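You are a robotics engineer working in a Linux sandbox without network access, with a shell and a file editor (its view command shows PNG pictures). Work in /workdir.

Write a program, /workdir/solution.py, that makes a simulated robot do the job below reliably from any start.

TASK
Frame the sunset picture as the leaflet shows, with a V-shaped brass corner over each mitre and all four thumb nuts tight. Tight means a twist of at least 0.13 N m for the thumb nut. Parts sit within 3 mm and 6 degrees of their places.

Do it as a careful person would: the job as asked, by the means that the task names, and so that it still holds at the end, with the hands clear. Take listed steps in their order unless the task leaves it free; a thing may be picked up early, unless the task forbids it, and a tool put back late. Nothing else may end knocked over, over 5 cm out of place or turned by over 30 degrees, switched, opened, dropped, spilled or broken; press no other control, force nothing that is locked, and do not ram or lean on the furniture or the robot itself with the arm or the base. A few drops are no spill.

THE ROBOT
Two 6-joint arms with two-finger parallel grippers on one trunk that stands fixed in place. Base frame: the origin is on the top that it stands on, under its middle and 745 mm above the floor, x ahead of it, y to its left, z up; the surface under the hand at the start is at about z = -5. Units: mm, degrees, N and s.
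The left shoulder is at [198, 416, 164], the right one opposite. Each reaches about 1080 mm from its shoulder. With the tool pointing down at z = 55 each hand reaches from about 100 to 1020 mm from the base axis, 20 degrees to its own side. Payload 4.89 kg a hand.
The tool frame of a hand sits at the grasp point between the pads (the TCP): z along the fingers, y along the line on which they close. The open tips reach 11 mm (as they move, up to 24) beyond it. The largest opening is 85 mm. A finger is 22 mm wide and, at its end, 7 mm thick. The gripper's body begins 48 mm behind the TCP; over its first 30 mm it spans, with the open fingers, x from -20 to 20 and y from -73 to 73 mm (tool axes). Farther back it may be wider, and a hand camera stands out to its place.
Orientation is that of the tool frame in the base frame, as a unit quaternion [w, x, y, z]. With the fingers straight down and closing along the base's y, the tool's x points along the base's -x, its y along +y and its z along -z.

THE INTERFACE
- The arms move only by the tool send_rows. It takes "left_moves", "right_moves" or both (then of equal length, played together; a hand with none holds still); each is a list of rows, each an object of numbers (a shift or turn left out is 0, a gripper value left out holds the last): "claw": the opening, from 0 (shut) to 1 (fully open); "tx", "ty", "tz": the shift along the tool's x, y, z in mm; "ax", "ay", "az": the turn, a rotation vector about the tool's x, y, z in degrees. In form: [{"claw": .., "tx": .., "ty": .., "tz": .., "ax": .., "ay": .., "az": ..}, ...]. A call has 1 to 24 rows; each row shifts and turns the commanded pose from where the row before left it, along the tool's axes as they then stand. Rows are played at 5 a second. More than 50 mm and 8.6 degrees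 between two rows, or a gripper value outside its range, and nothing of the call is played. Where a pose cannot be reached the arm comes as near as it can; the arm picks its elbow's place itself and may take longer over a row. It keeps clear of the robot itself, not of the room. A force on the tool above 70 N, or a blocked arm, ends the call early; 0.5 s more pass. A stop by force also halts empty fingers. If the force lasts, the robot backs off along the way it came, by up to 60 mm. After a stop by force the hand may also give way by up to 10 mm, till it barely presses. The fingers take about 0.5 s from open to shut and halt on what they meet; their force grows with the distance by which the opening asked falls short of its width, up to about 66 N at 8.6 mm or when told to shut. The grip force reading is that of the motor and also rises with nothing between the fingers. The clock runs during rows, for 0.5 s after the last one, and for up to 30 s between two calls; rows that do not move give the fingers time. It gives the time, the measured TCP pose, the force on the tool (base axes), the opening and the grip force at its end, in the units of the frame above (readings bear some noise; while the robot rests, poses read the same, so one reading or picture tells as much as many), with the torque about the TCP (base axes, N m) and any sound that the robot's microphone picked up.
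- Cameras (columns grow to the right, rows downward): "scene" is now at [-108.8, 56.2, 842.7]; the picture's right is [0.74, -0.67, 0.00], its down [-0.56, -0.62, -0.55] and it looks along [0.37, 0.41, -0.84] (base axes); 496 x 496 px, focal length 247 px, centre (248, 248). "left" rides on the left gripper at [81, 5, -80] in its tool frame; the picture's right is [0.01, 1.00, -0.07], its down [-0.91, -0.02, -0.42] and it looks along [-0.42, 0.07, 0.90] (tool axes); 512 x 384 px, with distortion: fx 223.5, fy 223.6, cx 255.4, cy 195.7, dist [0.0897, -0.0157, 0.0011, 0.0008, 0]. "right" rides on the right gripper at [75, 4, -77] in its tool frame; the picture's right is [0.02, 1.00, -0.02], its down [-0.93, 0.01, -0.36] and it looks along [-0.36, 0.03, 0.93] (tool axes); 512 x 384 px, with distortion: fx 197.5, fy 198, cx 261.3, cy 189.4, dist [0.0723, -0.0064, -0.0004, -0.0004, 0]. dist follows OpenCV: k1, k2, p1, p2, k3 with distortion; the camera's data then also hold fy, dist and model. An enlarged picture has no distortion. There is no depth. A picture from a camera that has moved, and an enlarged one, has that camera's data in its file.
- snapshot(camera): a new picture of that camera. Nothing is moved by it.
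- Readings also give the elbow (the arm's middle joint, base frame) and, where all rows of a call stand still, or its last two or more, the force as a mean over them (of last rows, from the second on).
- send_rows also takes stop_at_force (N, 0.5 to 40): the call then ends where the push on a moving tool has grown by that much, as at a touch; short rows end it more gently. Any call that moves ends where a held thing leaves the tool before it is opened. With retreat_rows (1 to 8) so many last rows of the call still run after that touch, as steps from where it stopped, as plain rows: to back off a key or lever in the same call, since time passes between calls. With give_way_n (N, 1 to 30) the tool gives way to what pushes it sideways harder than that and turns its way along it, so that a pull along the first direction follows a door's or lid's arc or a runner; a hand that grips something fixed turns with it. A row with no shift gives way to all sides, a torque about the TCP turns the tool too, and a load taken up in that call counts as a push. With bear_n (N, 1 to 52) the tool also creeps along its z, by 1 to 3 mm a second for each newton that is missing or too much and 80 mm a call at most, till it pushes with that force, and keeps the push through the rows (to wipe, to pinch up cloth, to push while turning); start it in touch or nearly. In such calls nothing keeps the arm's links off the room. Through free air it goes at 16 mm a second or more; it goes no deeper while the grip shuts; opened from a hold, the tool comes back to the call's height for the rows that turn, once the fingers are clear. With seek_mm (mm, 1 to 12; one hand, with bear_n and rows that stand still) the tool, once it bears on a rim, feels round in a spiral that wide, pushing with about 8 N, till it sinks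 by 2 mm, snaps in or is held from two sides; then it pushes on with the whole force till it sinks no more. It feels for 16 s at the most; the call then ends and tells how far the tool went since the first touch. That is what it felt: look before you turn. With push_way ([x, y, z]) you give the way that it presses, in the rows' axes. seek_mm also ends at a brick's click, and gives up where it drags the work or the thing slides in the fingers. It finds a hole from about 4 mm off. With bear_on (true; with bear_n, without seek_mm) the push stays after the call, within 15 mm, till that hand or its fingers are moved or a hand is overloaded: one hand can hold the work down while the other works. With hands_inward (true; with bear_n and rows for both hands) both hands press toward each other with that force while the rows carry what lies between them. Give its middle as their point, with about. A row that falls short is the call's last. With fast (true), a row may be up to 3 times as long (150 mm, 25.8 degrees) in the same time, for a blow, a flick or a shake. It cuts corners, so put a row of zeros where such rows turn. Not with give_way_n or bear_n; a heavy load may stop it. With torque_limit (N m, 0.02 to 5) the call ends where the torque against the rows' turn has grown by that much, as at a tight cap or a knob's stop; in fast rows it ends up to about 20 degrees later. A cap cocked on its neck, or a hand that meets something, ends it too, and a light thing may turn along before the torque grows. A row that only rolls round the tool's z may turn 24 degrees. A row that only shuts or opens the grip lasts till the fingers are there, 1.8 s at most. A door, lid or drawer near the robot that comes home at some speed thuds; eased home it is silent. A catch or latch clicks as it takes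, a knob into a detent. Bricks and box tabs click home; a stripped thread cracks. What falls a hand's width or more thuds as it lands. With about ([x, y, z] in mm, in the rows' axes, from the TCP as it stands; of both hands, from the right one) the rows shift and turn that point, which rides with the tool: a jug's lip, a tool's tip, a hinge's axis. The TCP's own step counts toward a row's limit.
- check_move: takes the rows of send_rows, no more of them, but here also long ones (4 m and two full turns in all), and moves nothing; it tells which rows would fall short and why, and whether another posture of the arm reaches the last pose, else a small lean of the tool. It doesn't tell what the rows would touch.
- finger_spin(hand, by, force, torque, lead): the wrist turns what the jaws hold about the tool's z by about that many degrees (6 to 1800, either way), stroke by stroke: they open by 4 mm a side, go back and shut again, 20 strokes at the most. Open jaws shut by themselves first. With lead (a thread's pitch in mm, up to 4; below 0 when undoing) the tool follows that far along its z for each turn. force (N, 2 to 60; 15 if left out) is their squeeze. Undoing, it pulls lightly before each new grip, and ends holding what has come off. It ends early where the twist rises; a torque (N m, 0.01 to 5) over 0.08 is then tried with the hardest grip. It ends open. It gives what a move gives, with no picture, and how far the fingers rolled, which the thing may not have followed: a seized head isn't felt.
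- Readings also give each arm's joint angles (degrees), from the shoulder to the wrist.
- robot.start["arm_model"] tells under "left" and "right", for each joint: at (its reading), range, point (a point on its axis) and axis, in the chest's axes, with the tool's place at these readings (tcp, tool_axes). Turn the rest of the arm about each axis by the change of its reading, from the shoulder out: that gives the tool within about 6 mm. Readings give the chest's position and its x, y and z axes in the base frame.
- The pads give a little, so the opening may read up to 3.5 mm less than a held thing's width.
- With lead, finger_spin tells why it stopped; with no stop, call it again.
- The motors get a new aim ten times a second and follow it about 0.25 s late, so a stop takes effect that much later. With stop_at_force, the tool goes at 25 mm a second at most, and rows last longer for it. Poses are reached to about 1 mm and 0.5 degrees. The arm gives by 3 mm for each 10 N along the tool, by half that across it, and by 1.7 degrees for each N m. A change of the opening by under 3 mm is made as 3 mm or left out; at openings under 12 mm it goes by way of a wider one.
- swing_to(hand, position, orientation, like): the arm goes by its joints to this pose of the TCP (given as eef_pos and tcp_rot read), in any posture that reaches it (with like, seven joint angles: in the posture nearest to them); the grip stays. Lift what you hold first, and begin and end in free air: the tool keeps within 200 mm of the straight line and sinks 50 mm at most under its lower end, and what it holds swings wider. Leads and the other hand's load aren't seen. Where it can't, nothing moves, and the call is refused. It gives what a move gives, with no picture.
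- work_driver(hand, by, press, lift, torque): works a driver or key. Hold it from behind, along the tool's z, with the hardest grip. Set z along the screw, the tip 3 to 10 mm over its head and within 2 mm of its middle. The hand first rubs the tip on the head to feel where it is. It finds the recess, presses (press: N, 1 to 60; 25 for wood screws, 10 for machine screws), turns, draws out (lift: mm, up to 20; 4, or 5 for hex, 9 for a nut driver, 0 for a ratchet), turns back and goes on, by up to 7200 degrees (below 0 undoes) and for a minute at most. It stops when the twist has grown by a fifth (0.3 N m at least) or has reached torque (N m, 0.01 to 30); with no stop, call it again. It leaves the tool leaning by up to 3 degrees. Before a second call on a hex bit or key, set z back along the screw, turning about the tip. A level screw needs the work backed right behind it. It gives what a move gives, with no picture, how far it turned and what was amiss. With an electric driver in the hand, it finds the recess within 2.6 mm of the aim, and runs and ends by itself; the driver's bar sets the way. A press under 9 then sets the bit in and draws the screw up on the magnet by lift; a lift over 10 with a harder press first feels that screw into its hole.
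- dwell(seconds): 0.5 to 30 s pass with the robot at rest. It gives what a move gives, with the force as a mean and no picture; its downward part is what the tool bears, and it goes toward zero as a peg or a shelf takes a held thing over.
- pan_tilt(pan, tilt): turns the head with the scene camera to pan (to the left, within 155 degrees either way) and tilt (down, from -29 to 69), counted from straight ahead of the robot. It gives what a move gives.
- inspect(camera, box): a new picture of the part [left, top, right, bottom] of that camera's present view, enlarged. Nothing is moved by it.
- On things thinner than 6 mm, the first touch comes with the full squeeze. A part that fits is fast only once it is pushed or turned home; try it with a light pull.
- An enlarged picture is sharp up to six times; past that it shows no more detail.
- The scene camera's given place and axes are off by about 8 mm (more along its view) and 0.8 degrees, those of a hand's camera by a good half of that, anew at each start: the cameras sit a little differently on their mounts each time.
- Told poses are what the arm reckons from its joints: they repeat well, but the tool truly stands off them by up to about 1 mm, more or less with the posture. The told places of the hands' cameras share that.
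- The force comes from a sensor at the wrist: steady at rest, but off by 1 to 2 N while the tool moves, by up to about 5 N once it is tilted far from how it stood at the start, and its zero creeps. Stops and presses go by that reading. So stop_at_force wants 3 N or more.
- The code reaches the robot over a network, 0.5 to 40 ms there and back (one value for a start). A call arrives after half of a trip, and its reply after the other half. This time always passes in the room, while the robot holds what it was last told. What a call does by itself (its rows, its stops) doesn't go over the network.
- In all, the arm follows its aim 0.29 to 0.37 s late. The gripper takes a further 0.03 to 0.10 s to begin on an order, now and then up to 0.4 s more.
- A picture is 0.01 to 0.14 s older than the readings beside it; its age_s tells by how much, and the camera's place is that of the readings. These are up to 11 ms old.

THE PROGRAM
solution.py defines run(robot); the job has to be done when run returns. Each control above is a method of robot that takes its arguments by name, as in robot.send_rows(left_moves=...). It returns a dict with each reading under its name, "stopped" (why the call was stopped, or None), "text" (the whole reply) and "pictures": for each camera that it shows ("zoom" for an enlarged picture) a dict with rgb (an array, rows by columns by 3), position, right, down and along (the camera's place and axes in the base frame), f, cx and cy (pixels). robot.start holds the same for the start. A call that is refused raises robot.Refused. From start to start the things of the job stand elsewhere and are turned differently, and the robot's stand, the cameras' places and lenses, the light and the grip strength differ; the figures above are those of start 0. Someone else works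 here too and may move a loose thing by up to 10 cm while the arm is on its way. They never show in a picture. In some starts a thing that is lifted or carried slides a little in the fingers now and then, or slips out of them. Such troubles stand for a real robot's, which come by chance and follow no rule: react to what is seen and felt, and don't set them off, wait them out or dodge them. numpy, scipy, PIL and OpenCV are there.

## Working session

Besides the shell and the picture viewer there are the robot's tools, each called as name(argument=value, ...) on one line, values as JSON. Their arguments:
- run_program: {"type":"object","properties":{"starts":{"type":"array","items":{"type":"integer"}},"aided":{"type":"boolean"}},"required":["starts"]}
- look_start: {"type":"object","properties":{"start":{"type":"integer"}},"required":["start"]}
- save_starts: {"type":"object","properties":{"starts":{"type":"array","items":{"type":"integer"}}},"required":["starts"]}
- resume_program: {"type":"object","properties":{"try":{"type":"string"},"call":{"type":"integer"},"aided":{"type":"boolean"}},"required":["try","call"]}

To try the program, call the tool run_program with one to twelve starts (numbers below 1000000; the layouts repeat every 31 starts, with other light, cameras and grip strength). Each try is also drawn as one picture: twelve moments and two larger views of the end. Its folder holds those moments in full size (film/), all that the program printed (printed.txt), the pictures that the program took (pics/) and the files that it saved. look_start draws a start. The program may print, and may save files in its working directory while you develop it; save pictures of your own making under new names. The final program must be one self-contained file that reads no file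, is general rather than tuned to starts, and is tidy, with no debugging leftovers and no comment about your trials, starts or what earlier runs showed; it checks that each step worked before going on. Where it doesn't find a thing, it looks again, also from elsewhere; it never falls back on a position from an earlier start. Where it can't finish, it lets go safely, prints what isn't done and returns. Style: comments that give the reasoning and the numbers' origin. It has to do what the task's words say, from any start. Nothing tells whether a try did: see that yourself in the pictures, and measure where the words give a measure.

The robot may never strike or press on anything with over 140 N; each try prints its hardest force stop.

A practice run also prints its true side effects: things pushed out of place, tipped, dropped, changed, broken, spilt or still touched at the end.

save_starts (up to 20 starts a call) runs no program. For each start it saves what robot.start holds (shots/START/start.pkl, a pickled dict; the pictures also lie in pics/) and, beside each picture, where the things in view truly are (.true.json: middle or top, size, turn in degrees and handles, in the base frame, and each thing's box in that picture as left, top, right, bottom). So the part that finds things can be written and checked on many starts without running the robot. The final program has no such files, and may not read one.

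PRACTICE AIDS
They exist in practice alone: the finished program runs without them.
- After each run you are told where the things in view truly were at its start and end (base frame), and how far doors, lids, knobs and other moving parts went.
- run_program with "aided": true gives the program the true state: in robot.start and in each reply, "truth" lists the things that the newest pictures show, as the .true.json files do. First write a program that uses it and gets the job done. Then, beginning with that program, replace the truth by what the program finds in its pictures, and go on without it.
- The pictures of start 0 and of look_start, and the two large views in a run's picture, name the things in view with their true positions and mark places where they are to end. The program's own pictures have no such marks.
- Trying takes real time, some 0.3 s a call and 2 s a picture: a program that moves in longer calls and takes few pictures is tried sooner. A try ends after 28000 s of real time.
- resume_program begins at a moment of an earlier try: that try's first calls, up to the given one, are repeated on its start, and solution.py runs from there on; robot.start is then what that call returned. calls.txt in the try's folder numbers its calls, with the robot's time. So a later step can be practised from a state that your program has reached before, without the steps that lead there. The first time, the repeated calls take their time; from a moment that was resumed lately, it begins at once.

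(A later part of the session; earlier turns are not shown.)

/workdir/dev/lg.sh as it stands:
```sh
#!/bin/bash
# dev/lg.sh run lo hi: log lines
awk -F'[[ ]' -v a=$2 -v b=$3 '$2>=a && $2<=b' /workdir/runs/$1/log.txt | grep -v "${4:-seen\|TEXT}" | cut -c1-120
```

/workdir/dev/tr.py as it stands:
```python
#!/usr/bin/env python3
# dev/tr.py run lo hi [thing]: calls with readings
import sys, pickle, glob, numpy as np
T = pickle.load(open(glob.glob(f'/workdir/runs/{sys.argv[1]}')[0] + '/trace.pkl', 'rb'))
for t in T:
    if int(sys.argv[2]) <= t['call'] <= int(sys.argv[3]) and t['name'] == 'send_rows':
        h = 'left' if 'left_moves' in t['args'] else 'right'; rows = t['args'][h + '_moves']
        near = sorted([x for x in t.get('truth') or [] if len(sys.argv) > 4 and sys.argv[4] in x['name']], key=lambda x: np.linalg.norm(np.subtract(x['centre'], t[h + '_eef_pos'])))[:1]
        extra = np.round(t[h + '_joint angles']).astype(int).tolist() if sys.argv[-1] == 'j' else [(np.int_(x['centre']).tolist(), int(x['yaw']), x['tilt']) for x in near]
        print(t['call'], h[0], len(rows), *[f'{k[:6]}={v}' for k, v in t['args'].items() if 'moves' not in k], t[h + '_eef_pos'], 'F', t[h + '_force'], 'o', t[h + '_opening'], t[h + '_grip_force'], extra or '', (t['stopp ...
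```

run_program(starts=[369,370,371,372,373,374,375,383,385,391], aided=true)

```text
start 369: the program ran to its end; ended at 1543 s after 931 calls; force stops 0; side effects: none; picture: runs/049_start369/film.png
truly, at the start (base frame, mm): frame back panel middle [272.0, 236.0, 20.0], turned -11.0 degrees; sunset picture middle [382.0, 646.0, 75.0], turned -6.0 degrees; black spacer middle [344.0, 482.0, 11.0], turned -98.0 degrees; cream window mount middle [531.0, 514.0, 10.0], turned -96.0 degrees; clear pane middle [386.0, 690.0, 75.0], turned -6.0 degrees; long frame rail middle [349.0, -42.0, 7.0], turned -5.0 degrees; short frame rail middle [300.0, 87.0, 7.0], turned -13.0 degrees; long frame rail middle [352.0, 11.0, 7.0], turned -2.0 degrees; short frame rail middle [246.0, -115.0, 7.0], turned -6.0 degrees; brass corner middle [115.0, -226.0, 10.0], turned 106.0 degrees; brass corner middle [191.0, -215.0, 10.0], turned -98.0 degrees; brass corner middle [274.0, -198.0, 10.0], turned 95.0 degrees; brass corner middle [357.0, -181.0, 10.0], turned 93.0 degrees; thumb nut middle [377.0, 362.0, 3.0], turned 133.0 degrees; thumb nut middle [492.0, -23.0, 3.0], turned 60.0 degrees; thumb nut middle [438.0, 184.0, 3.0], turned -124.0 degrees
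truly, at the end (base frame, mm): frame back panel middle [259.0, 167.0, 20.0], turned -4.0 degrees; sunset picture middle [258.0, 168.0, 11.0], turned 176.0 degrees; cream window mount middle [258.0, 167.0, 19.0], turned -4.0 degrees; clear pane middle [259.0, 168.0, 22.0], turned 176.0 degrees; long frame rail middle [264.0, 246.0, 20.0], turned 176.0 degrees; short frame rail middle [362.0, 160.0, 20.0], turned 86.0 degrees; long frame rail middle [252.0, 88.0, 20.0], turned -4.0 degrees; short frame rail middle [155.0, 175.0, 20.0], turned -94.0 degrees; brass corner middle [338.0, 102.0, 33.0], turned 86.0 degrees; brass corner middle [180.0, 232.0, 33.0], turned -94.0 degrees; brass corner middle [171.0, 114.0, 33.0], turned -4.0 degrees; brass corner middle [346.0, 220.0, 33.0], turned 177.0 degrees; thumb nut middle [353.0, 84.0, 41.0], turned 30.0 degrees; thumb nut middle [364.0, 236.0, 41.0], turned -108.0 degrees; thumb nut middle [153.0, 99.0, 41.0], turned 152.0 degrees; thumb nut middle [164.0, 251.0, 41.0], turned 50.0 degrees
truly, parts that move: light switch rocker turns from -7 (shut) to 7 (open) degrees: 7 at the start, 7 to 7 on the way, 7 at the end
[176] Trouble with the window mount: the mount has moved.
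[509] Trouble with a brass corner: the corner is not where it seemed to be.
end step 19 sim 1543 real 2782 cpu 168

start 370: the program ran to its end; ended at 1311 s after 839 calls; force stops 0; side effects: none; picture: runs/049_start370/film.png
truly, at the start (base frame, mm): frame back panel middle [242.0, 21.0, 21.0], turned 174.0 degrees; sunset picture middle [379.0, 433.0, 77.0], turned 173.0 degrees; black spacer middle [457.0, 275.0, 11.0], turned 80.0 degrees; cream window mount middle [287.0, 273.0, 10.0], turned 94.0 degrees; clear pane middle [384.0, 477.0, 77.0], turned 173.0 degrees; long frame rail middle [462.0, -493.0, 8.0], turned -22.0 degrees; short frame rail middle [334.0, -176.0, 8.0], turned 2.0 degrees; long frame rail middle [315.0, -311.0, 8.0], turned 171.0 degrees; short frame rail middle [311.0, -241.0, 8.0], turned 179.0 degrees; brass corner middle [330.0, -388.0, 10.0], turned -95.0 degrees; brass corner middle [403.0, -402.0, 10.0], turned -81.0 degrees; thumb nut middle [436.0, 19.0, 4.0], turned 106.0 degrees; thumb nut middle [482.0, 88.0, 4.0], turned 103.0 degrees; thumb nut middle [423.0, 55.0, 4.0], turned 45.0 degrees; framing leaflet middle [633.0, -109.0, 129.0], turned -97.0 degrees; folded orange t-shirt middle [278.0, -596.0, 26.0]
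truly, at the end (base frame, mm): frame back panel middle [240.0, 21.0, 21.0], turned 173.0 degrees; sunset picture middle [241.0, 20.0, 12.0], turned 174.0 degrees; cream window mount middle [240.0, 21.0, 20.0], turned -6.0 degrees; clear pane middle [241.0, 21.0, 22.0], turned -7.0 degrees; long frame rail middle [231.0, -59.0, 21.0], turned -7.0 degrees; short frame rail middle [137.0, 32.0, 21.0], turned -97.0 degrees; long frame rail middle [250.0, 100.0, 21.0], turned 173.0 degrees; short frame rail middle [344.0, 8.0, 21.0], turned 83.0 degrees; brass corner middle [150.0, -29.0, 34.0], turned -5.0 degrees; brass corner middle [164.0, 90.0, 34.0], turned -97.0 degrees; brass corner middle [317.0, -48.0, 34.0], turned 83.0 degrees; brass corner middle [331.0, 71.0, 34.0], turned 173.0 degrees; thumb nut middle [148.0, 109.0, 42.0], turned -8.0 degrees; thumb nut middle [332.0, -67.0, 42.0], turned -24.0 degrees; thumb nut middle [131.0, -44.0, 42.0], turned -31.0 degrees; thumb nut middle [350.0, 85.0, 42.0], turned -80.0 degrees
truly, parts that move: light switch rocker turns from -7 (shut) to 7 (open) degrees: 7 at the start, 7 to 7 on the way, 7 at the end; door lever turns from 0 (shut) to 40 (open) degrees: -0 at the start, -0 to -0 on the way, -0 at the end
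end step 19 sim 1311 real 2149 cpu 99

start 371: the program ran to its end; ended at 1384 s after 874 calls; force stops 0; side effects: none; picture: runs/049_start371/film.png
truly, at the start (base frame, mm): frame back panel middle [328.0, 44.0, 22.0], turned -81.0 degrees; black spacer middle [205.0, 278.0, 13.0], turned -90.0 degrees; cream window mount middle [392.0, 315.0, 12.0], turned -100.0 degrees; long frame rail middle [371.0, -252.0, 9.0], turned 6.0 degrees; short frame rail middle [354.0, -156.0, 9.0], turned 5.0 degrees; long frame rail middle [410.0, -200.0, 9.0], turned 3.0 degrees; short frame rail middle [423.0, -327.0, 9.0], turned 1.0 degrees; brass corner middle [306.0, -396.0, 12.0], turned -79.0 degrees; brass corner middle [395.0, -400.0, 12.0], turned -83.0 degrees; brass corner middle [474.0, -391.0, 12.0], turned -88.0 degrees; thumb nut middle [451.0, 182.0, 5.0], turned 43.0 degrees; thumb nut middle [479.0, -103.0, 5.0], turned -18.0 degrees; framing leaflet middle [644.0, -9.0, 134.0], turned -84.0 degrees; corner rest middle [353.0, -399.0, 4.0], turned -87.0 degrees; folded orange t-shirt middle [422.0, -659.0, 28.0]; folded orange t-shirt middle [420.0, -650.0, 8.0]
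truly, at the end (base frame, mm): frame back panel middle [328.0, 44.0, 22.0], turned -81.0 degrees; sunset picture middle [328.0, 44.0, 13.0], turned 98.0 degrees; cream window mount middle [328.0, 44.0, 21.0], turned -82.0 degrees; clear pane middle [328.0, 44.0, 24.0], turned 98.0 degrees; long frame rail middle [408.0, 56.0, 22.0], turned 99.0 degrees; short frame rail middle [344.0, -60.0, 22.0], turned 8.0 degrees; long frame rail middle [248.0, 32.0, 22.0], turned -82.0 degrees; short frame rail middle [312.0, 148.0, 22.0], turned -172.0 degrees; brass corner middle [281.0, -48.0, 35.0], turned 8.0 degrees; brass corner middle [375.0, 137.0, 35.0], turned -172.0 degrees; brass corner middle [400.0, -31.0, 35.0], turned 98.0 degrees; brass corner middle [256.0, 119.0, 35.0], turned -81.0 degrees; thumb nut middle [237.0, 133.0, 43.0], turned 94.0 degrees; thumb nut middle [389.0, 156.0, 43.0], turned 108.0 degrees; thumb nut middle [267.0, -68.0, 43.0], turned 146.0 degrees; thumb nut middle [419.0, -45.0, 43.0], turned -22.0 degrees
truly, parts that move: door lever turns from 0 (shut) to 40 (open) degrees: -0 at the start, -0 to -0 on the way, -0 at the end; light switch rocker turns from -7 (shut) to 7 (open) degrees: 7 at the start, 7 to 7 on the way, 7 at the end
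end step 19 sim 1384 real 2335 cpu 100

start 372: the program ran to its end; ended at 1667 s after 1100 calls; force stops 0; side effects: none; picture: runs/049_start372/film.png
truly, at the start (base frame, mm): frame back panel middle [211.0, 660.0, 21.0], turned 88.0 degrees; sunset picture middle [259.0, 1066.0, 80.0], turned -178.0 degrees; black spacer middle [193.0, 929.0, 4.0], turned -80.0 degrees; cream window mount middle [367.0, 912.0, 9.0], turned -83.0 degrees; clear pane middle [257.0, 1113.0, 80.0], turned -178.0 degrees; long frame rail middle [309.0, 315.0, 7.0], turned -177.0 degrees; short frame rail middle [282.0, 366.0, 7.0], turned 6.0 degrees; long frame rail middle [316.0, 440.0, 7.0], turned 14.0 degrees; short frame rail middle [269.0, 488.0, 7.0], turned -174.0 degrees; brass corner middle [245.0, 212.0, 10.0], turned -75.0 degrees; brass corner middle [318.0, 231.0, 10.0], turned -74.0 degrees; brass corner middle [393.0, 258.0, 10.0], turned 91.0 degrees; brass corner middle [471.0, 276.0, 10.0], turned 104.0 degrees; thumb nut middle [356.0, 710.0, 2.0], turned -148.0 degrees; thumb nut middle [340.0, 595.0, 2.0], turned -86.0 degrees; thumb nut middle [377.0, 777.0, 2.0], turned -45.0 degrees
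truly, at the end (base frame, mm): frame back panel middle [342.0, 539.0, 21.0], turned 110.0 degrees; sunset picture middle [342.0, 539.0, 11.0], turned -70.0 degrees; cream window mount middle [342.0, 540.0, 19.0], turned 110.0 degrees; clear pane middle [342.0, 540.0, 23.0], turned 110.0 degrees; long frame rail middle [262.0, 510.0, 21.0], turned -70.0 degrees; short frame rail middle [380.0, 435.0, 21.0], turned 20.0 degrees; long frame rail middle [423.0, 568.0, 21.0], turned 110.0 degrees; short frame rail middle [304.0, 644.0, 21.0], turned -160.0 degrees; brass corner middle [314.0, 433.0, 34.0], turned 20.0 degrees; brass corner middle [252.0, 602.0, 34.0], turned -70.0 degrees; brass corner middle [372.0, 646.0, 34.0], turned -160.0 degrees; brass corner middle [433.0, 477.0, 34.0], turned 110.0 degrees; thumb nut middle [228.0, 613.0, 44.0], turned -124.0 degrees; thumb nut middle [457.0, 465.0, 44.0], turned 65.0 degrees; thumb nut middle [302.0, 409.0, 44.0], turned -124.0 degrees; thumb nut middle [383.0, 669.0, 44.0], turned 124.0 degrees
truly, parts that move: light switch rocker turns from -7 (shut) to 7 (open) degrees: 7 at the start, 7 to 7 on the way, 7 at the end
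[160] Trouble with the window mount: the left hand has met something.
[162] Trouble letting go: the left arm: stopped in row 5 (left hand): the held thing left the tool; the commanded pose is now the measured one.
[206] Trouble with the window mount: the mount does not go down.
[246] Trouble with the window mount: the mount does not go down.
[710] Trouble with a thumb nut: the left arm: stopped in row 4 (left hand): the held thing left the tool; the commanded pose is now the measured one.
[892] Trouble with a thumb nut: the nut is not where it seemed to be.
end step 19 sim 1667 real 2791 cpu 381

start 373: the program ran to its end; ended at 1362 s after 898 calls; force stops 0; side effects: none; picture: runs/049_start373/film.png
truly, at the start (base frame, mm): frame back panel middle [220.0, 27.0, 18.0], turned -7.0 degrees; sunset picture middle [283.0, 461.0, 72.0], turned -175.0 degrees; black spacer middle [255.0, 288.0, 3.0], turned -83.0 degrees; cream window mount middle [444.0, 295.0, 7.0], turned -96.0 degrees; long frame rail middle [299.0, -293.0, 5.0], turned 3.0 degrees; short frame rail middle [366.0, -231.0, 5.0], turned 1.0 degrees; long frame rail middle [324.0, -187.0, 5.0], turned 5.0 degrees; short frame rail middle [378.0, -116.0, 5.0], turned 21.0 degrees; brass corner middle [287.0, -401.0, 9.0], turned -66.0 degrees; brass corner middle [361.0, -384.0, 9.0], turned 108.0 degrees; brass corner middle [434.0, -363.0, 9.0], turned 89.0 degrees; thumb nut middle [477.0, 47.0, 1.0], turned -77.0 degrees; thumb nut middle [388.0, 8.0, 1.0], turned 107.0 degrees; thumb nut middle [392.0, 95.0, 1.0], turned 150.0 degrees; thumb nut middle [472.0, 153.0, 1.0], turned 52.0 degrees; framing leaflet middle [634.0, 4.0, 122.0], turned -85.0 degrees
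truly, at the end (base frame, mm): frame back panel middle [221.0, 32.0, 18.0], turned -9.0 degrees; sunset picture middle [220.0, 31.0, 9.0], turned 171.0 degrees; cream window mount middle [221.0, 32.0, 17.0], turned -9.0 degrees; clear pane middle [221.0, 31.0, 19.0], turned 171.0 degrees; long frame rail middle [208.0, -44.0, 18.0], turned -9.0 degrees; short frame rail middle [320.0, 15.0, 18.0], turned 80.0 degrees; long frame rail middle [233.0, 108.0, 18.0], turned 170.0 degrees; short frame rail middle [121.0, 48.0, 18.0], turned -99.0 degrees; brass corner middle [292.0, -38.0, 30.0], turned 81.0 degrees; brass corner middle [150.0, 102.0, 30.0], turned -98.0 degrees; brass corner middle [310.0, 75.0, 30.0], turned 170.0 degrees; brass corner middle [132.0, -12.0, 30.0], turned -10.0 degrees; thumb nut middle [329.0, 89.0, 38.0], turned -83.0 degrees; thumb nut middle [112.0, -26.0, 38.0], turned 99.0 degrees; thumb nut middle [136.0, 121.0, 38.0], turned 144.0 degrees
truly, parts that move: light switch rocker turns from -7 (shut) to 7 (open) degrees: 7 at the start, 7 to 7 on the way, 7 at the end
[143] Trouble with the spacer: the spacer has moved.
end step 19 sim 1362 real 2290 cpu 105

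start 374: the program ran to its end; ended at 1365 s after 891 calls; force stops 0; side effects: none; picture: runs/049_start374/film.png
truly, at the start (base frame, mm): frame back panel middle [375.0, 185.0, 24.0], turned -91.0 degrees; sunset picture middle [371.0, 630.0, 83.0], turned -4.0 degrees; black spacer middle [484.0, 449.0, 13.0], turned 89.0 degrees; cream window mount middle [327.0, 433.0, 12.0], turned 90.0 degrees; clear pane middle [367.0, 583.0, 83.0], turned -4.0 degrees; long frame rail middle [146.0, -146.0, 10.0], turned 164.0 degrees; short frame rail middle [211.0, -76.0, 10.0], turned 157.0 degrees; long frame rail middle [419.0, -176.0, 10.0], turned -10.0 degrees; short frame rail middle [330.0, 25.0, 10.0], turned -180.0 degrees; brass corner middle [150.0, -219.0, 12.0], turned -104.0 degrees; brass corner middle [219.0, -239.0, 12.0], turned 88.0 degrees; brass corner middle [289.0, -268.0, 12.0], turned -112.0 degrees; brass corner middle [370.0, -297.0, 12.0], turned 92.0 degrees; thumb nut middle [504.0, -73.0, 6.0], turned 77.0 degrees; light switch rocker middle [762.0, 416.0, 452.0], turned to 7.0 degrees (shut -7.0, open 7.0); framing leaflet middle [636.0, 85.0, 128.0], turned -94.0 degrees
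truly, at the end (base frame, mm): frame back panel middle [375.0, 186.0, 24.0], turned -90.0 degrees; sunset picture middle [374.0, 186.0, 15.0], turned -90.0 degrees; cream window mount middle [375.0, 186.0, 23.0], turned 89.0 degrees; clear pane middle [374.0, 186.0, 26.0], turned 90.0 degrees; long frame rail middle [460.0, 185.0, 24.0], turned 90.0 degrees; short frame rail middle [374.0, 76.0, 24.0], turned 0.0 degrees; long frame rail middle [290.0, 187.0, 24.0], turned -91.0 degrees; short frame rail middle [376.0, 296.0, 24.0], turned 180.0 degrees; brass corner middle [437.0, 96.0, 38.0], turned 90.0 degrees; brass corner middle [438.0, 274.0, 38.0], turned -180.0 degrees; brass corner middle [313.0, 276.0, 38.0], turned -90.0 degrees; brass corner middle [311.0, 97.0, 38.0], turned 0.0 degrees; thumb nut middle [457.0, 293.0, 47.0], turned -144.0 degrees; thumb nut middle [455.0, 78.0, 47.0], turned 31.0 degrees; thumb nut middle [293.0, 79.0, 47.0], turned -91.0 degrees
truly, parts that move: light switch rocker turns from -7 (shut) to 7 (open) degrees: 7 at the start, 7 to 7 on the way, 7 at the end
end step 19 sim 1365 real 2308 cpu 94

start 375: the program ran to its end; ended at 1588 s after 967 calls; force stops 0; side effects: none; picture: runs/049_start375/film.png
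truly, at the start (base frame, mm): frame back panel middle [268.0, 107.0, 18.0], turned -90.0 degrees; sunset picture middle [293.0, 548.0, 73.0], turned 2.0 degrees; black spacer middle [307.0, 415.0, 6.0], turned -79.0 degrees; cream window mount middle [497.0, 419.0, 7.0], turned -95.0 degrees; long frame rail middle [350.0, -46.0, 5.0], turned 3.0 degrees; short frame rail middle [334.0, -182.0, 5.0], turned -6.0 degrees; long frame rail middle [360.0, -96.0, 5.0], turned 1.0 degrees; short frame rail middle [113.0, -76.0, 5.0], turned -85.0 degrees; brass corner middle [190.0, -298.0, 9.0], turned -82.0 degrees; brass corner middle [269.0, -297.0, 9.0], turned -74.0 degrees; brass corner middle [352.0, -296.0, 9.0], turned -77.0 degrees; brass corner middle [445.0, -297.0, 9.0], turned -90.0 degrees; thumb nut middle [471.0, 67.0, 1.0], turned 93.0 degrees; thumb nut middle [392.0, 195.0, 1.0], turned -40.0 degrees; thumb nut middle [397.0, 57.0, 1.0], turned -128.0 degrees; framing leaflet middle [619.0, 74.0, 121.0], turned -88.0 degrees
truly, at the end (base frame, mm): frame back panel middle [266.0, 104.0, 18.0], turned -89.0 degrees; sunset picture middle [266.0, 105.0, 9.0], turned -89.0 degrees; cream window mount middle [266.0, 104.0, 17.0], turned -89.0 degrees; clear pane middle [266.0, 105.0, 20.0], turned -89.0 degrees; long frame rail middle [187.0, 103.0, 18.0], turned -89.0 degrees; short frame rail middle [265.0, 207.0, 18.0], turned -179.0 degrees; long frame rail middle [345.0, 106.0, 18.0], turned 91.0 degrees; short frame rail middle [268.0, 2.0, 18.0], turned 1.0 degrees; brass corner middle [326.0, 22.0, 30.0], turned 91.0 degrees; brass corner middle [209.0, 20.0, 30.0], turned 1.0 degrees; brass corner middle [324.0, 188.0, 30.0], turned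 -179.0 degrees; brass corner middle [207.0, 187.0, 30.0], turned -89.0 degrees; thumb nut middle [340.0, 205.0, 39.0], turned 160.0 degrees; thumb nut middle [192.0, 4.0, 39.0], turned 15.0 degrees; thumb nut middle [343.0, 6.0, 39.0], turned -54.0 degrees
truly, parts that move: light switch rocker turns from -7 (shut) to 7 (open) degrees: 7 at the start, 7 to 7 on the way, 7 at the end
[209] Trouble with the window mount: the mount does not go down.
[258] Trouble with the window mount: the mount does not go down.
end step 19 sim 1588 real 2492 cpu 124

start 383: the program ran to its end; ended at 1508 s after 967 calls; force stops 0; side effects: none; picture: runs/049_start383/film.png
truly, at the start (base frame, mm): frame back panel middle [319.0, 588.0, 17.0], turned -14.0 degrees; sunset picture middle [410.0, 991.0, 73.0], turned -6.0 degrees; black spacer middle [389.0, 831.0, 1.0], turned -99.0 degrees; cream window mount middle [551.0, 841.0, 5.0], turned -96.0 degrees; long frame rail middle [293.0, 426.0, 4.0], turned 8.0 degrees; short frame rail middle [309.0, 300.0, 4.0], turned -23.0 degrees; long frame rail middle [369.0, 347.0, 4.0], turned -16.0 degrees; short frame rail middle [69.0, 215.0, 4.0], turned 100.0 degrees; brass corner middle [285.0, 204.0, 7.0], turned 80.0 degrees; brass corner middle [365.0, 178.0, 7.0], turned -122.0 degrees; brass corner middle [449.0, 158.0, 7.0], turned -82.0 degrees; brass corner middle [535.0, 135.0, 7.0], turned -113.0 degrees; thumb nut middle [474.0, 511.0, -1.0], turned -100.0 degrees; thumb nut middle [508.0, 598.0, -1.0], turned 131.0 degrees; thumb nut middle [435.0, 235.0, -1.0], turned -160.0 degrees; folded orange t-shirt middle [320.0, -99.0, 22.0]
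truly, at the end (base frame, mm): frame back panel middle [296.0, 640.0, 17.0], turned -36.0 degrees; sunset picture middle [296.0, 640.0, 8.0], turned -36.0 degrees; cream window mount middle [296.0, 640.0, 15.0], turned 144.0 degrees; clear pane middle [296.0, 640.0, 18.0], turned 144.0 degrees; long frame rail middle [248.0, 575.0, 17.0], turned -36.0 degrees; short frame rail middle [382.0, 577.0, 17.0], turned 54.0 degrees; long frame rail middle [344.0, 706.0, 17.0], turned 143.0 degrees; short frame rail middle [211.0, 702.0, 17.0], turned -126.0 degrees; brass corner middle [330.0, 542.0, 30.0], turned 54.0 degrees; brass corner middle [400.0, 639.0, 30.0], turned 144.0 degrees; brass corner middle [263.0, 739.0, 30.0], turned -127.0 degrees; brass corner middle [192.0, 643.0, 30.0], turned -36.0 degrees; thumb nut middle [259.0, 764.0, 38.0], turned 76.0 degrees; thumb nut middle [333.0, 517.0, 38.0], turned -86.0 degrees; thumb nut middle [167.0, 638.0, 38.0], turned 47.0 degrees
truly, parts that move: light switch rocker turns from -7 (shut) to 7 (open) degrees: 7 at the start, 7 to 7 on the way, 7 at the end
[155] Trouble with the window mount: the left arm: stopped in row 13 (left hand): the held thing left the tool; the commanded pose is now the measured one.
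[312] Trouble with a short rail: the left arm: stopped in row 5 (left hand): the held thing left the tool; the commanded pose is now the measured one.
[337] Trouble with a short rail: the left arm: stopped in row 5 (left hand): the held thing left the tool; the commanded pose is now the measured one.
[676] Trouble with a thumb nut: the nut has shifted in the fingers.
end step 19 sim 1508 real 2630 cpu 201

start 385: the program ran to its end; ended at 2420 s after 1403 calls; force stops 1, the hardest at 94 N; side effects: none; picture: runs/049_start385/film.png
truly, at the start (base frame, mm): frame back panel middle [292.0, 380.0, 16.0], turned -93.0 degrees; sunset picture middle [312.0, 823.0, 72.0], turned -1.0 degrees; black spacer middle [312.0, 699.0, 6.0], turned -89.0 degrees; cream window mount middle [491.0, 662.0, 5.0], turned -105.0 degrees; clear pane middle [312.0, 867.0, 72.0], turned -1.0 degrees; long frame rail middle [330.0, 191.0, 3.0], turned 2.0 degrees; short frame rail middle [32.0, 218.0, 3.0], turned 81.0 degrees; long frame rail middle [353.0, 133.0, 3.0], turned 177.0 degrees; short frame rail middle [306.0, 90.0, 3.0], turned -6.0 degrees; brass corner middle [112.0, -9.0, 7.0], turned -94.0 degrees; brass corner middle [188.0, -10.0, 7.0], turned -93.0 degrees; brass corner middle [261.0, -9.0, 7.0], turned 66.0 degrees; brass corner middle [347.0, -10.0, 7.0], turned 63.0 degrees; thumb nut middle [476.0, 495.0, -1.0], turned -54.0 degrees; thumb nut middle [423.0, 462.0, -1.0], turned 115.0 degrees; thumb nut middle [485.0, 333.0, -1.0], turned 174.0 degrees
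truly, at the end (base frame, mm): frame back panel middle [327.0, 343.0, 16.0], turned -119.0 degrees; sunset picture middle [327.0, 343.0, 7.0], turned -119.0 degrees; cream window mount middle [327.0, 343.0, 15.0], turned 61.0 degrees; clear pane middle [327.0, 343.0, 18.0], turned -119.0 degrees; long frame rail middle [257.0, 383.0, 16.0], turned -119.0 degrees; short frame rail middle [275.0, 252.0, 16.0], turned -29.0 degrees; long frame rail middle [397.0, 304.0, 16.0], turned 61.0 degrees; short frame rail middle [378.0, 435.0, 16.0], turned 151.0 degrees; brass corner middle [420.0, 388.0, 29.0], turned 151.0 degrees; brass corner middle [315.0, 446.0, 29.0], turned -119.0 degrees; brass corner middle [233.0, 299.0, 29.0], turned -29.0 degrees; brass corner middle [338.0, 240.0, 29.0], turned 60.0 degrees; thumb nut middle [309.0, 470.0, 38.0], turned 39.0 degrees; thumb nut middle [444.0, 394.0, 38.0], turned 101.0 degrees; thumb nut middle [209.0, 292.0, 38.0], turned -177.0 degrees; thumb nut middle [344.0, 216.0, 38.0], turned -154.0 degrees
[170] Trouble with the spacer: the spacer does not lie flat on the panel.
[339] Trouble with a long rail: the left arm: stopped in row 11 (left hand): the held thing left the tool; the commanded pose is now the measured one.
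[413] Trouble with a long rail: the left arm: stopped in row 7 (left hand): the held thing left the tool; the commanded pose is now the measured one.
[671] Trouble with a brass corner: the corner is not where it seemed to be.
[754] Trouble with a thumb nut: the nut does not go down.
[774] Trouble with a thumb nut: the nut has moved.
[832] Trouble with a thumb nut: the left arm: stopped in row 11 (left hand): the force on the tool passed its limit at 94 N (the readings are from after the
[1309] Trouble with a thumb nut: the nut is not where it seemed to be.
end step 19 sim 2420 real 3717 cpu 384

start 391: the program ran to its end; ended at 1052 s after 504 calls; force stops 0; side effects: fr pane on the floor; picture: runs/049_start391/film.png
truly, at the start (base frame, mm): frame back panel middle [300.0, 128.0, 19.0], turned -75.0 degrees; sunset picture middle [262.0, 581.0, 78.0], turned 7.0 degrees; black spacer middle [240.0, 402.0, 3.0], turned -83.0 degrees; cream window mount middle [410.0, 401.0, 7.0], turned -82.0 degrees; long frame rail middle [347.0, -43.0, 6.0], turned 19.0 degrees; short frame rail middle [328.0, -118.0, 6.0], turned -161.0 degrees; long frame rail middle [347.0, -173.0, 6.0], turned -169.0 degrees; short frame rail middle [119.0, -8.0, 6.0], turned 94.0 degrees; brass corner middle [247.0, -317.0, 8.0], turned -82.0 degrees; brass corner middle [333.0, -303.0, 8.0], turned 111.0 degrees; brass corner middle [417.0, -285.0, 8.0], turned 134.0 degrees; brass corner middle [494.0, -276.0, 8.0], turned 118.0 degrees; thumb nut middle [395.0, 591.0, 1.0], turned 175.0 degrees; thumb nut middle [437.0, 107.0, 1.0], turned 44.0 degrees; thumb nut middle [557.0, -230.0, 1.0], turned -61.0 degrees; thumb nut middle [480.0, 96.0, 1.0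], turned 76.0 degrees
truly, at the end (base frame, mm): frame back panel middle [345.0, 105.0, 19.0], turned -79.0 degrees; sunset picture middle [344.0, 106.0, 10.0], turned -79.0 degrees; black spacer middle [344.0, 105.0, 14.0], turned -79.0 degrees; cream window mount middle [344.0, 105.0, 18.0], turned -79.0 degrees; clear pane middle [255.0, 464.0, -744.0], turned 113.0 degrees; long frame rail middle [347.0, -43.0, 6.0], turned 19.0 degrees; short frame rail middle [328.0, -118.0, 6.0], turned -161.0 degrees; long frame rail middle [347.0, -173.0, 6.0], turned -169.0 degrees; short frame rail middle [119.0, -8.0, 6.0], turned 94.0 degrees; brass corner middle [247.0, -317.0, 8.0], turned -82.0 degrees; brass corner middle [333.0, -303.0, 8.0], turned 111.0 degrees; brass corner middle [417.0, -285.0, 8.0], turned 134.0 degrees; brass corner middle [494.0, -276.0, 8.0], turned 118.0 degrees; thumb nut middle [453.0, 108.0, 1.0], turned 51.0 degrees; thumb nut middle [557.0, -230.0, 1.0], turned -61.0 degrees; thumb nut middle [480.0, 96.0, 1.0], turned 76.0 degrees
[165] Trouble with the spacer: the back panel cannot be measured.
[206] Trouble with the spacer: the spacer does not go down.
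[329] Trouble with the pane: the foot of the pane does not get to its place.
[333] Trouble letting go: the left hand has met something.
[336] Trouble letting go: the left hand has met something.
[343] Trouble with the pane: the fingers missed the pane.
[366] Trouble with the pane: the fingers missed the pane.
[387] Trouble with the pane: the fingers missed the pane.
[410] Trouble with the pane: the fingers missed the pane.
[431] Trouble with the pane: the fingers missed the pane.
[452] Trouble with the pane: the fingers missed the pane.
[475] Trouble with the pane: the fingers missed the pane.
[496] Trouble with the pane: the fingers missed the pane.
[499] NOT DONE from step 6
end step 6 sim 1052 real 1427 cpu 326
```

```bash
cd /workdir; python3 dev/ev.py 049; grep -h "foot short" runs/049*/log.txt | awk '{printf "%s ", $NF}'; echo; awk '/STEP 6 /,0' runs/049_start391/log.txt | grep -v seen | cut -c1-130 | head -30;  python3 dev/tr.py 049_start391 282 337 "clear pane" | cut -c1-130 | grep -v " l 1 .* o 3.[0-9] " | head -50
```

```text
049_start369 layout 28 good 15 off [] troubles 2 sim 1543.0
049_start370 layout 29 good 15 off [] troubles 0 sim 1310.9
049_start371 layout 30 good 15 off [] troubles 0 sim 1384.3
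049_start372 layout 0 good 15 off [] troubles 6 sim 1666.7
049_start373 layout 1 good 15 off [] troubles 1 sim 1362.5
049_start374 layout 2 good 15 off [] troubles 0 sim 1364.7
049_start375 layout 3 good 15 off [] troubles 2 sim 1587.5
049_start383 layout 11 good 15 off [] troubles 4 sim 1508.0
049_start385 layout 13 good 15 off [] troubles 8 sim 2420.2
049_start391 layout 19 good 3 off ['pane 848/91/180', 'long rail 153/98/0', 'short rail 128/172/0', 'long rail 278/90/0'] troubles 13 sim 1052.3
0.03 -0.45 -1.02 1.07 1.03 -0.49 0.06 0.53 -0.45 0.04 -0.31 0.32 0.45 0.15 -0.92 -0.07 1.32 0.71 0.84 1.67 -0.32 0.19 -0.67 0.55 0.95 0.26 -0.66 0.51 -0.1 1.12 -1.49 0.95 0.7 0.06 -0.19 1.32 0.46 1.02 19.03 32.77 21.26 34.42 
[288 483s] STEP 6 the pane
[292 489s] rack [265.1 558.2  -5.4   7.3   0. ] 0.66
[292 489s] plans [(17, 1, (), -1), (17, 1, (), -1), (17, -1, (), -1)] 26
[295 498s] grip pane 3.3 3.09
[300 510s] panel [-0.24  0.11  0.24] 0.97
[301 510s] peaks [50.5  56.75 68.   77.  ] [9.67 7.71 7.27 7.35] 4.76 9.67
[304 516s] foot short 19.03
[308 520s] panel [ 0.08  0.37 -0.05] 0.96
[309 520s] peaks [] [] 3.23 6.72
[312 525s] foot short 32.77
[316 530s] panel [0.1  0.04 0.02] 0.97
[317 530s] peaks [50.75] [11.6] 4.45 11.6
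[320 535s] foot short 21.26
[324 539s] panel [-0.19 -0.15  0.  ] 0.97
[325 539s] peaks [51.75] [12.21] 3.74 12.21
[328 544s] foot short 34.42
[329 545s] Trouble with the pane: the foot of the pane does not get to its place.
[333 556s] Trouble letting go: the left hand has met something.
[336 560s] Trouble letting go: the left hand has met something.
[340 565s] rack [265.1 558.2  -5.4   7.3   0. ] 0.54
[340 565s] plans [(17, 1, (), -1), (17, 1, (), -1), (17, -1, (), -1)] 26
[341 569s]    TEXT heard: thud, thud
[343 572s] grip pane 0.0 3.09
[343 572s] Trouble with the pane: the fingers missed the pane.
[353 587s] fallen pane [268.  535.3  -5.4 100.    0. ] 0.45
[359 605s] fallen pane [268.  535.3  -5.4 100.    0. ] 0.45
[362 628s] rack [265.1 558.2  -5.4   6.6   0. ] 0.65
[362 628s] plans [(17, 1, (), -1), (17, 1, (), -1), (17, -1, (), -1)] 26
[366 638s] grip pane 0.0 3.09
[366 638s] Trouble with the pane: the fingers missed the pane.
282 l 5 [407.8, 117.4, 77.5] F [-0.2, 1.0, 0.2] o 48.0 0.1 [([268, 535, 78], 7, 90)] 
283 l 6 [280.7, 92.8, 80.8] F [0.4, 1.0, 0.8] o 0.0 72.0 [([268, 535, 78], 7, 90)] 
284 l 15 stop_a=3 [281.1, 92.5, 43.4] F [0.2, 1.0, 1.3] o 0.0 80.2 [([268, 535, 78], 7, 90)] row 15: the force on the tool changed
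285 l 5 [280.5, 92.8, 83.6] F [-0.1, 1.1, 0.0] o 0.0 72.0 [([268, 535, 78], 7, 90)] 
286 l 5 [362.7, 14.7, 80.9] F [-0.2, 0.9, 0.2] o 0.0 71.9 [([268, 535, 78], 7, 90)] 
287 l 15 stop_a=3 [362.2, 15.3, 43.4] F [-0.1, 0.9, 1.5] o 0.0 80.8 [([268, 535, 78], 7, 90)] row 15: the force on the tool change
288 l 5 [362.2, 16.0, 83.3] F [0.0, 0.7, 0.5] o 0.0 72.1 [([268, 535, 78], 7, 90)] 
289 l 17 [314.3, 608.9, 261.0] F [0.5, 0.7, 0.6] o 84.7 0.0 [([268, 535, 78], 7, 90)] 
290 l 1 [312.5, 608.1, 260.9] F [0.1, 0.9, 0.4] o 84.7 0.1 [([268, 535, 78], 7, 90)] 
291 l 1 [312.6, 608.1, 260.8] F [0.3, 0.9, 0.3] o 84.7 0.1 [([268, 535, 78], 7, 90)] 
293 l 19 [312.2, 541.0, 204.8] F [0.0, 1.0, 0.2] o 29.9 0.1 [([268, 535, 78], 7, 90)] 
294 l 9 stop_a=5 [311.9, 541.3, 161.6] F [0.0, 0.9, 0.3] o 29.7 0.3 [([268, 535, 78], 7, 90)] 
296 l 5 [312.3, 541.1, 201.2] F [-0.4, 1.0, -1.0] o 3.3 85.8 [([268, 535, 117], 7, 90)] 
297 l 24 [429.2, 349.2, 296.6] F [-0.1, 1.0, -1.0] o 3.3 86.1 [([462, 373, 208], -145, 90)] 
298 l 18 [407.7, 127.0, 224.0] F [-0.1, 0.7, -0.9] o 3.3 85.3 [([414, 97, 126], 101, 90)] 
302 l 7 [295.5, 139.3, 196.2] F [0.7, 1.7, -1.5] o 3.3 85.1 [([356, 110, 119], 105, 55)] 
304 l 20 stop_a=3 [308.8, 141.8, 167.2] F [0.7, 1.6, -0.4] o 3.3 86.1 [([370, 112, 91], 105, 55)] row 12: the force on the tool ch
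305 l 3 [294.1, 140.0, 189.4] F [0.3, 1.1, -1.9] o 3.3 85.3 [([354, 110, 112], 104, 55)] 
306 l 8 [407.1, 126.2, 225.1] F [0.4, 1.3, -0.6] o 3.3 85.6 [([415, 86, 131], 101, 90)] 
310 l 7 [294.6, 140.7, 196.3] F [0.5, 1.6, -1.9] o 3.3 85.7 [([355, 122, 116], 108, 55)] 
312 l 20 stop_a=3 [300.7, 141.8, 178.4] F [0.1, 2.4, -0.2] o 3.3 85.3 [([362, 122, 99], 108, 55)] row 7: the force on the tool cha
313 l 2 [293.4, 139.8, 188.8] F [0.3, 1.6, -2.2] o 3.3 86.0 [([354, 122, 108], 109, 55)] 
314 l 8 [407.2, 126.9, 224.2] F [0.0, 0.8, -1.0] o 3.3 85.1 [([413, 97, 127], 101, 90)] 
318 l 6 [294.3, 144.6, 196.7] F [0.0, 1.1, -1.3] o 3.3 85.7 [([354, 128, 116], 109, 55)] 
320 l 20 stop_a=3 [306.5, 146.8, 169.4] F [0.4, 1.7, -0.8] o 3.3 85.5 [([368, 130, 90], 109, 54)] row 11: the force on the tool ch
321 l 3 [291.9, 144.8, 188.7] F [0.2, 1.6, -1.5] o 3.3 85.1 [([352, 128, 108], 109, 55)] 
322 l 8 [405.8, 131.2, 224.4] F [-0.6, 0.5, -1.5] o 3.3 85.5 [([411, 103, 126], 101, 90)] 
326 l 6 [293.7, 144.3, 196.9] F [0.9, 1.4, -1.6] o 3.3 86.1 [([354, 127, 117], 109, 55)] 
328 l 20 stop_a=3 [299.0, 144.9, 180.2] F [0.6, 1.4, -1.2] o 3.3 85.6 [([361, 128, 100], 109, 54)] row 6: the force on the tool ch
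329 l 2 [292.5, 144.3, 189.2] F [1.0, 1.5, -1.1] o 3.3 85.2 [([353, 126, 108], 109, 55)] 
330 l 2 [292.6, 144.2, 189.0] F [0.8, 1.9, -1.4] o 3.3 85.7 [([353, 126, 108], 109, 55)] 
331 l 24 [372.9, 426.4, 230.3] F [0.1, 0.5, -0.8] o 3.3 86.0 [([377, 473, 138], -89, 94)] 
332 l 14 [317.2, 542.7, 209.8] F [1.1, 1.7, 17.1] o 3.3 85.0 [([283, 540, 112], 7, 91)] 
333 l 3 [326.9, 525.1, 219.6] F [-1.1, 0.0, 3.9] o 3.3 85.7 [([299, 532, 120], -8, 91)] 
334 l 2 [326.8, 524.7, 219.7] F [-1.2, 0.4, 3.7] o 3.3 85.2 [([299, 532, 121], -9, 91)] 
335 l 6 [318.5, 542.2, 207.6] F [3.8, 1.5, 20.2] o 3.3 85.7 [([284, 539, 111], 7, 90)] 
336 l 3 [326.7, 524.0, 218.1] F [0.2, 1.6, -1.5] o 3.3 85.5 [([297, 532, 121], -9, 92)] 
337 l 11 [254.8, 637.7, 255.2] F [0.8, 1.2, -0.7] o 3.3 85.4 [([253, 652, 154], -72, 91)] 
```

```bash
cd /workdir && dev/lg.sh 049_start375 180 300 | grep -v "seen\|plan" | cut -c1-110; python3 dev/tr.py 049_start375 192 209 "cream window mount" | cut -c1-110
```

```text
[181 319s] measure mount [-0.02 -0.11 -0.    0.    0.   -0.  ] 1.0
[183 322s] grip mount 22.0 22.18
[186 325s] in hand [ 0.39 -0.65 -1.24  9.82 -0.17  0.13] 0.92
[193 335s] panel [0.04 0.14 0.01] 0.63
[196 341s] panel [ 0.37  0.17 -0.04] 0.98
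[202 351s] panel [-0.44  0.3   0.3 ] 0.74
[203 353s] in hand [-0.38 -0.24  0.06 -0.03  0.03  0.09] 0.98
[205 356s] short 22.37 [ 0.5  0.1 -0.1]
[206 359s] wiggle 0.4 15.87 [-0.2  0.4  3.9]
[207 363s] wiggle 1.2 15.47 [-0.4 -0.3  3. ]
[208 367s] wiggle 2.2 14.17 [ 0.7 -0.6  2.6]
[209 370s] wiggle 3.2 12.57 [ 0.3 -0.7  2.9]
[209 370s] Trouble with the window mount: the mount does not go down.
[218 385s] panel [-0.26  0.04  0.25] 0.97
[224 392s] measure mount [ 0.71 -0.4   0.42  0.43  1.53  0.21] 1.0
[227 396s] measure mount [-0.07 -0.01  0.   -0.    0.    0.04] 1.0
[230 398s] measure mount [-0.05 -0.09  0.   -0.    0.   -0.01] 1.0
[232 402s] grip mount 22.0 22.18
[235 404s] in hand [ 0.49 -0.8  -0.93 10.07 -0.28  0.12] 0.92
[241 413s] panel [-0.33 -0.26  0.06] 0.65
[244 418s] panel [-0.09  0.14 -0.03] 0.99
[250 425s] panel [-0.42 -0.2   0.07] 0.67
[251 427s] in hand [-0.02 -0.07  0.02 -0.13 -0.05  0.19] 0.98
[254 431s] short 23.21 [ 0.6  0.  -0.2]
[255 435s] wiggle 0.4 15.61 [ 0.4 -0.2  3.5]
[256 438s] wiggle 1.2 15.01 [ 0.1 -0.5  2.8]
[257 442s] wiggle 2.2 13.71 [1.4 0.  1.9]
[258 446s] wiggle 3.2 11.01 [ 0.2 -1.5  1.9]
[258 446s] Trouble with the window mount: the mount does not go down.
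[266 460s] panel [-0.07  0.64  0.4 ] 0.98
[272 467s] measure mount [ 1.13 -0.33  0.37  0.12  1.36 -0.2 ] 1.0
[275 480s] measure mount [-0.18  0.2  -0.   -0.    0.    0.07] 1.0
[278 482s] measure mount [ 0.01 -0.2  -0.    0.    0.   -0.03] 1.0
[280 485s] grip mount 22.0 22.18
[283 487s] in hand [-0.33  0.06 -0.09  0.25  0.1   0.01] 0.92
[289 495s] panel [0.01 0.16 0.19] 0.98
[290 497s] in hand [ 0.14 -0.19 -0.04 -0.15  0.21 -0.02] 0.91
[293 502s] short 3.43 [-0.8  0.5 -0.9]
[297 511s] touch -0.27 0
[300 518s] touch -0.27 0
192 l 1 [208.9, 107.2, 77.5] F [0.2, 0.1, -0.4] o 22.0 45.8 [([266, 107, 49], -90, 10)] 
194 l 22 [291.8, 103.7, 244.0] F [-0.5, 0.8, -1.6] o 22.0 45.7 [([238, 72, 226], 123, 12)] 
195 l 1 [291.8, 103.7, 243.9] F [-0.5, 0.5, -1.4] o 22.0 45.6 [([238, 72, 226], 123, 12)] 
197 l 22 [238.4, 48.7, 78.7] F [0.6, 0.3, 0.4] o 22.0 46.1 [([295, 48, 51], -90, 10)] 
198 l 1 [238.6, 48.7, 78.5] F [0.9, 0.3, 0.3] o 22.0 45.8 [([296, 49, 50], -90, 10)] 
200 l 6 [209.3, 107.4, 78.0] F [0.8, 0.4, -0.5] o 22.0 45.8 [([267, 108, 50], -90, 10)] 
201 l 1 [209.4, 107.4, 78.1] F [0.8, 0.6, -0.5] o 22.0 45.4 [([267, 108, 50], -90, 10)] 
203 l 5 [209.1, 106.4, 77.7] F [0.3, 0.2, -0.9] o 22.0 45.6 [([266, 107, 50], -90, 10)] 
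204 l 1 [209.2, 106.4, 62.5] F [0.3, -0.1, 0.0] o 22.0 46.4 [([266, 107, 35], -90, 10)] 
205 l 13 stop_a=4.0 [209.3, 106.3, 55.5] F [0.5, 0.1, -0.1] o 22.0 46.1 [([267, 107, 28], -90, 9)] row 6: the 
206 l 15 bear_n=4 push_w=[0.001, -0.163, 0.987] [209.4, 106.1, 54.0] F [-0.2, 0.4, 3.9] o 22.0 45.9 [([267, 10
207 l 15 bear_n=4 push_w=[0.001, -0.163, 0.987] [209.6, 106.0, 53.6] F [-0.4, -0.3, 3.0] o 22.0 45.3 [([267, 1
208 l 15 bear_n=4 push_w=[0.001, -0.163, 0.987] [208.9, 105.8, 52.3] F [0.7, -0.6, 2.6] o 22.0 45.6 [([267, 10
209 l 15 bear_n=4 push_w=[0.001, -0.163, 0.987] [209.0, 105.9, 50.7] F [0.3, -0.7, 2.9] o 22.0 45.6 [([267, 10
```

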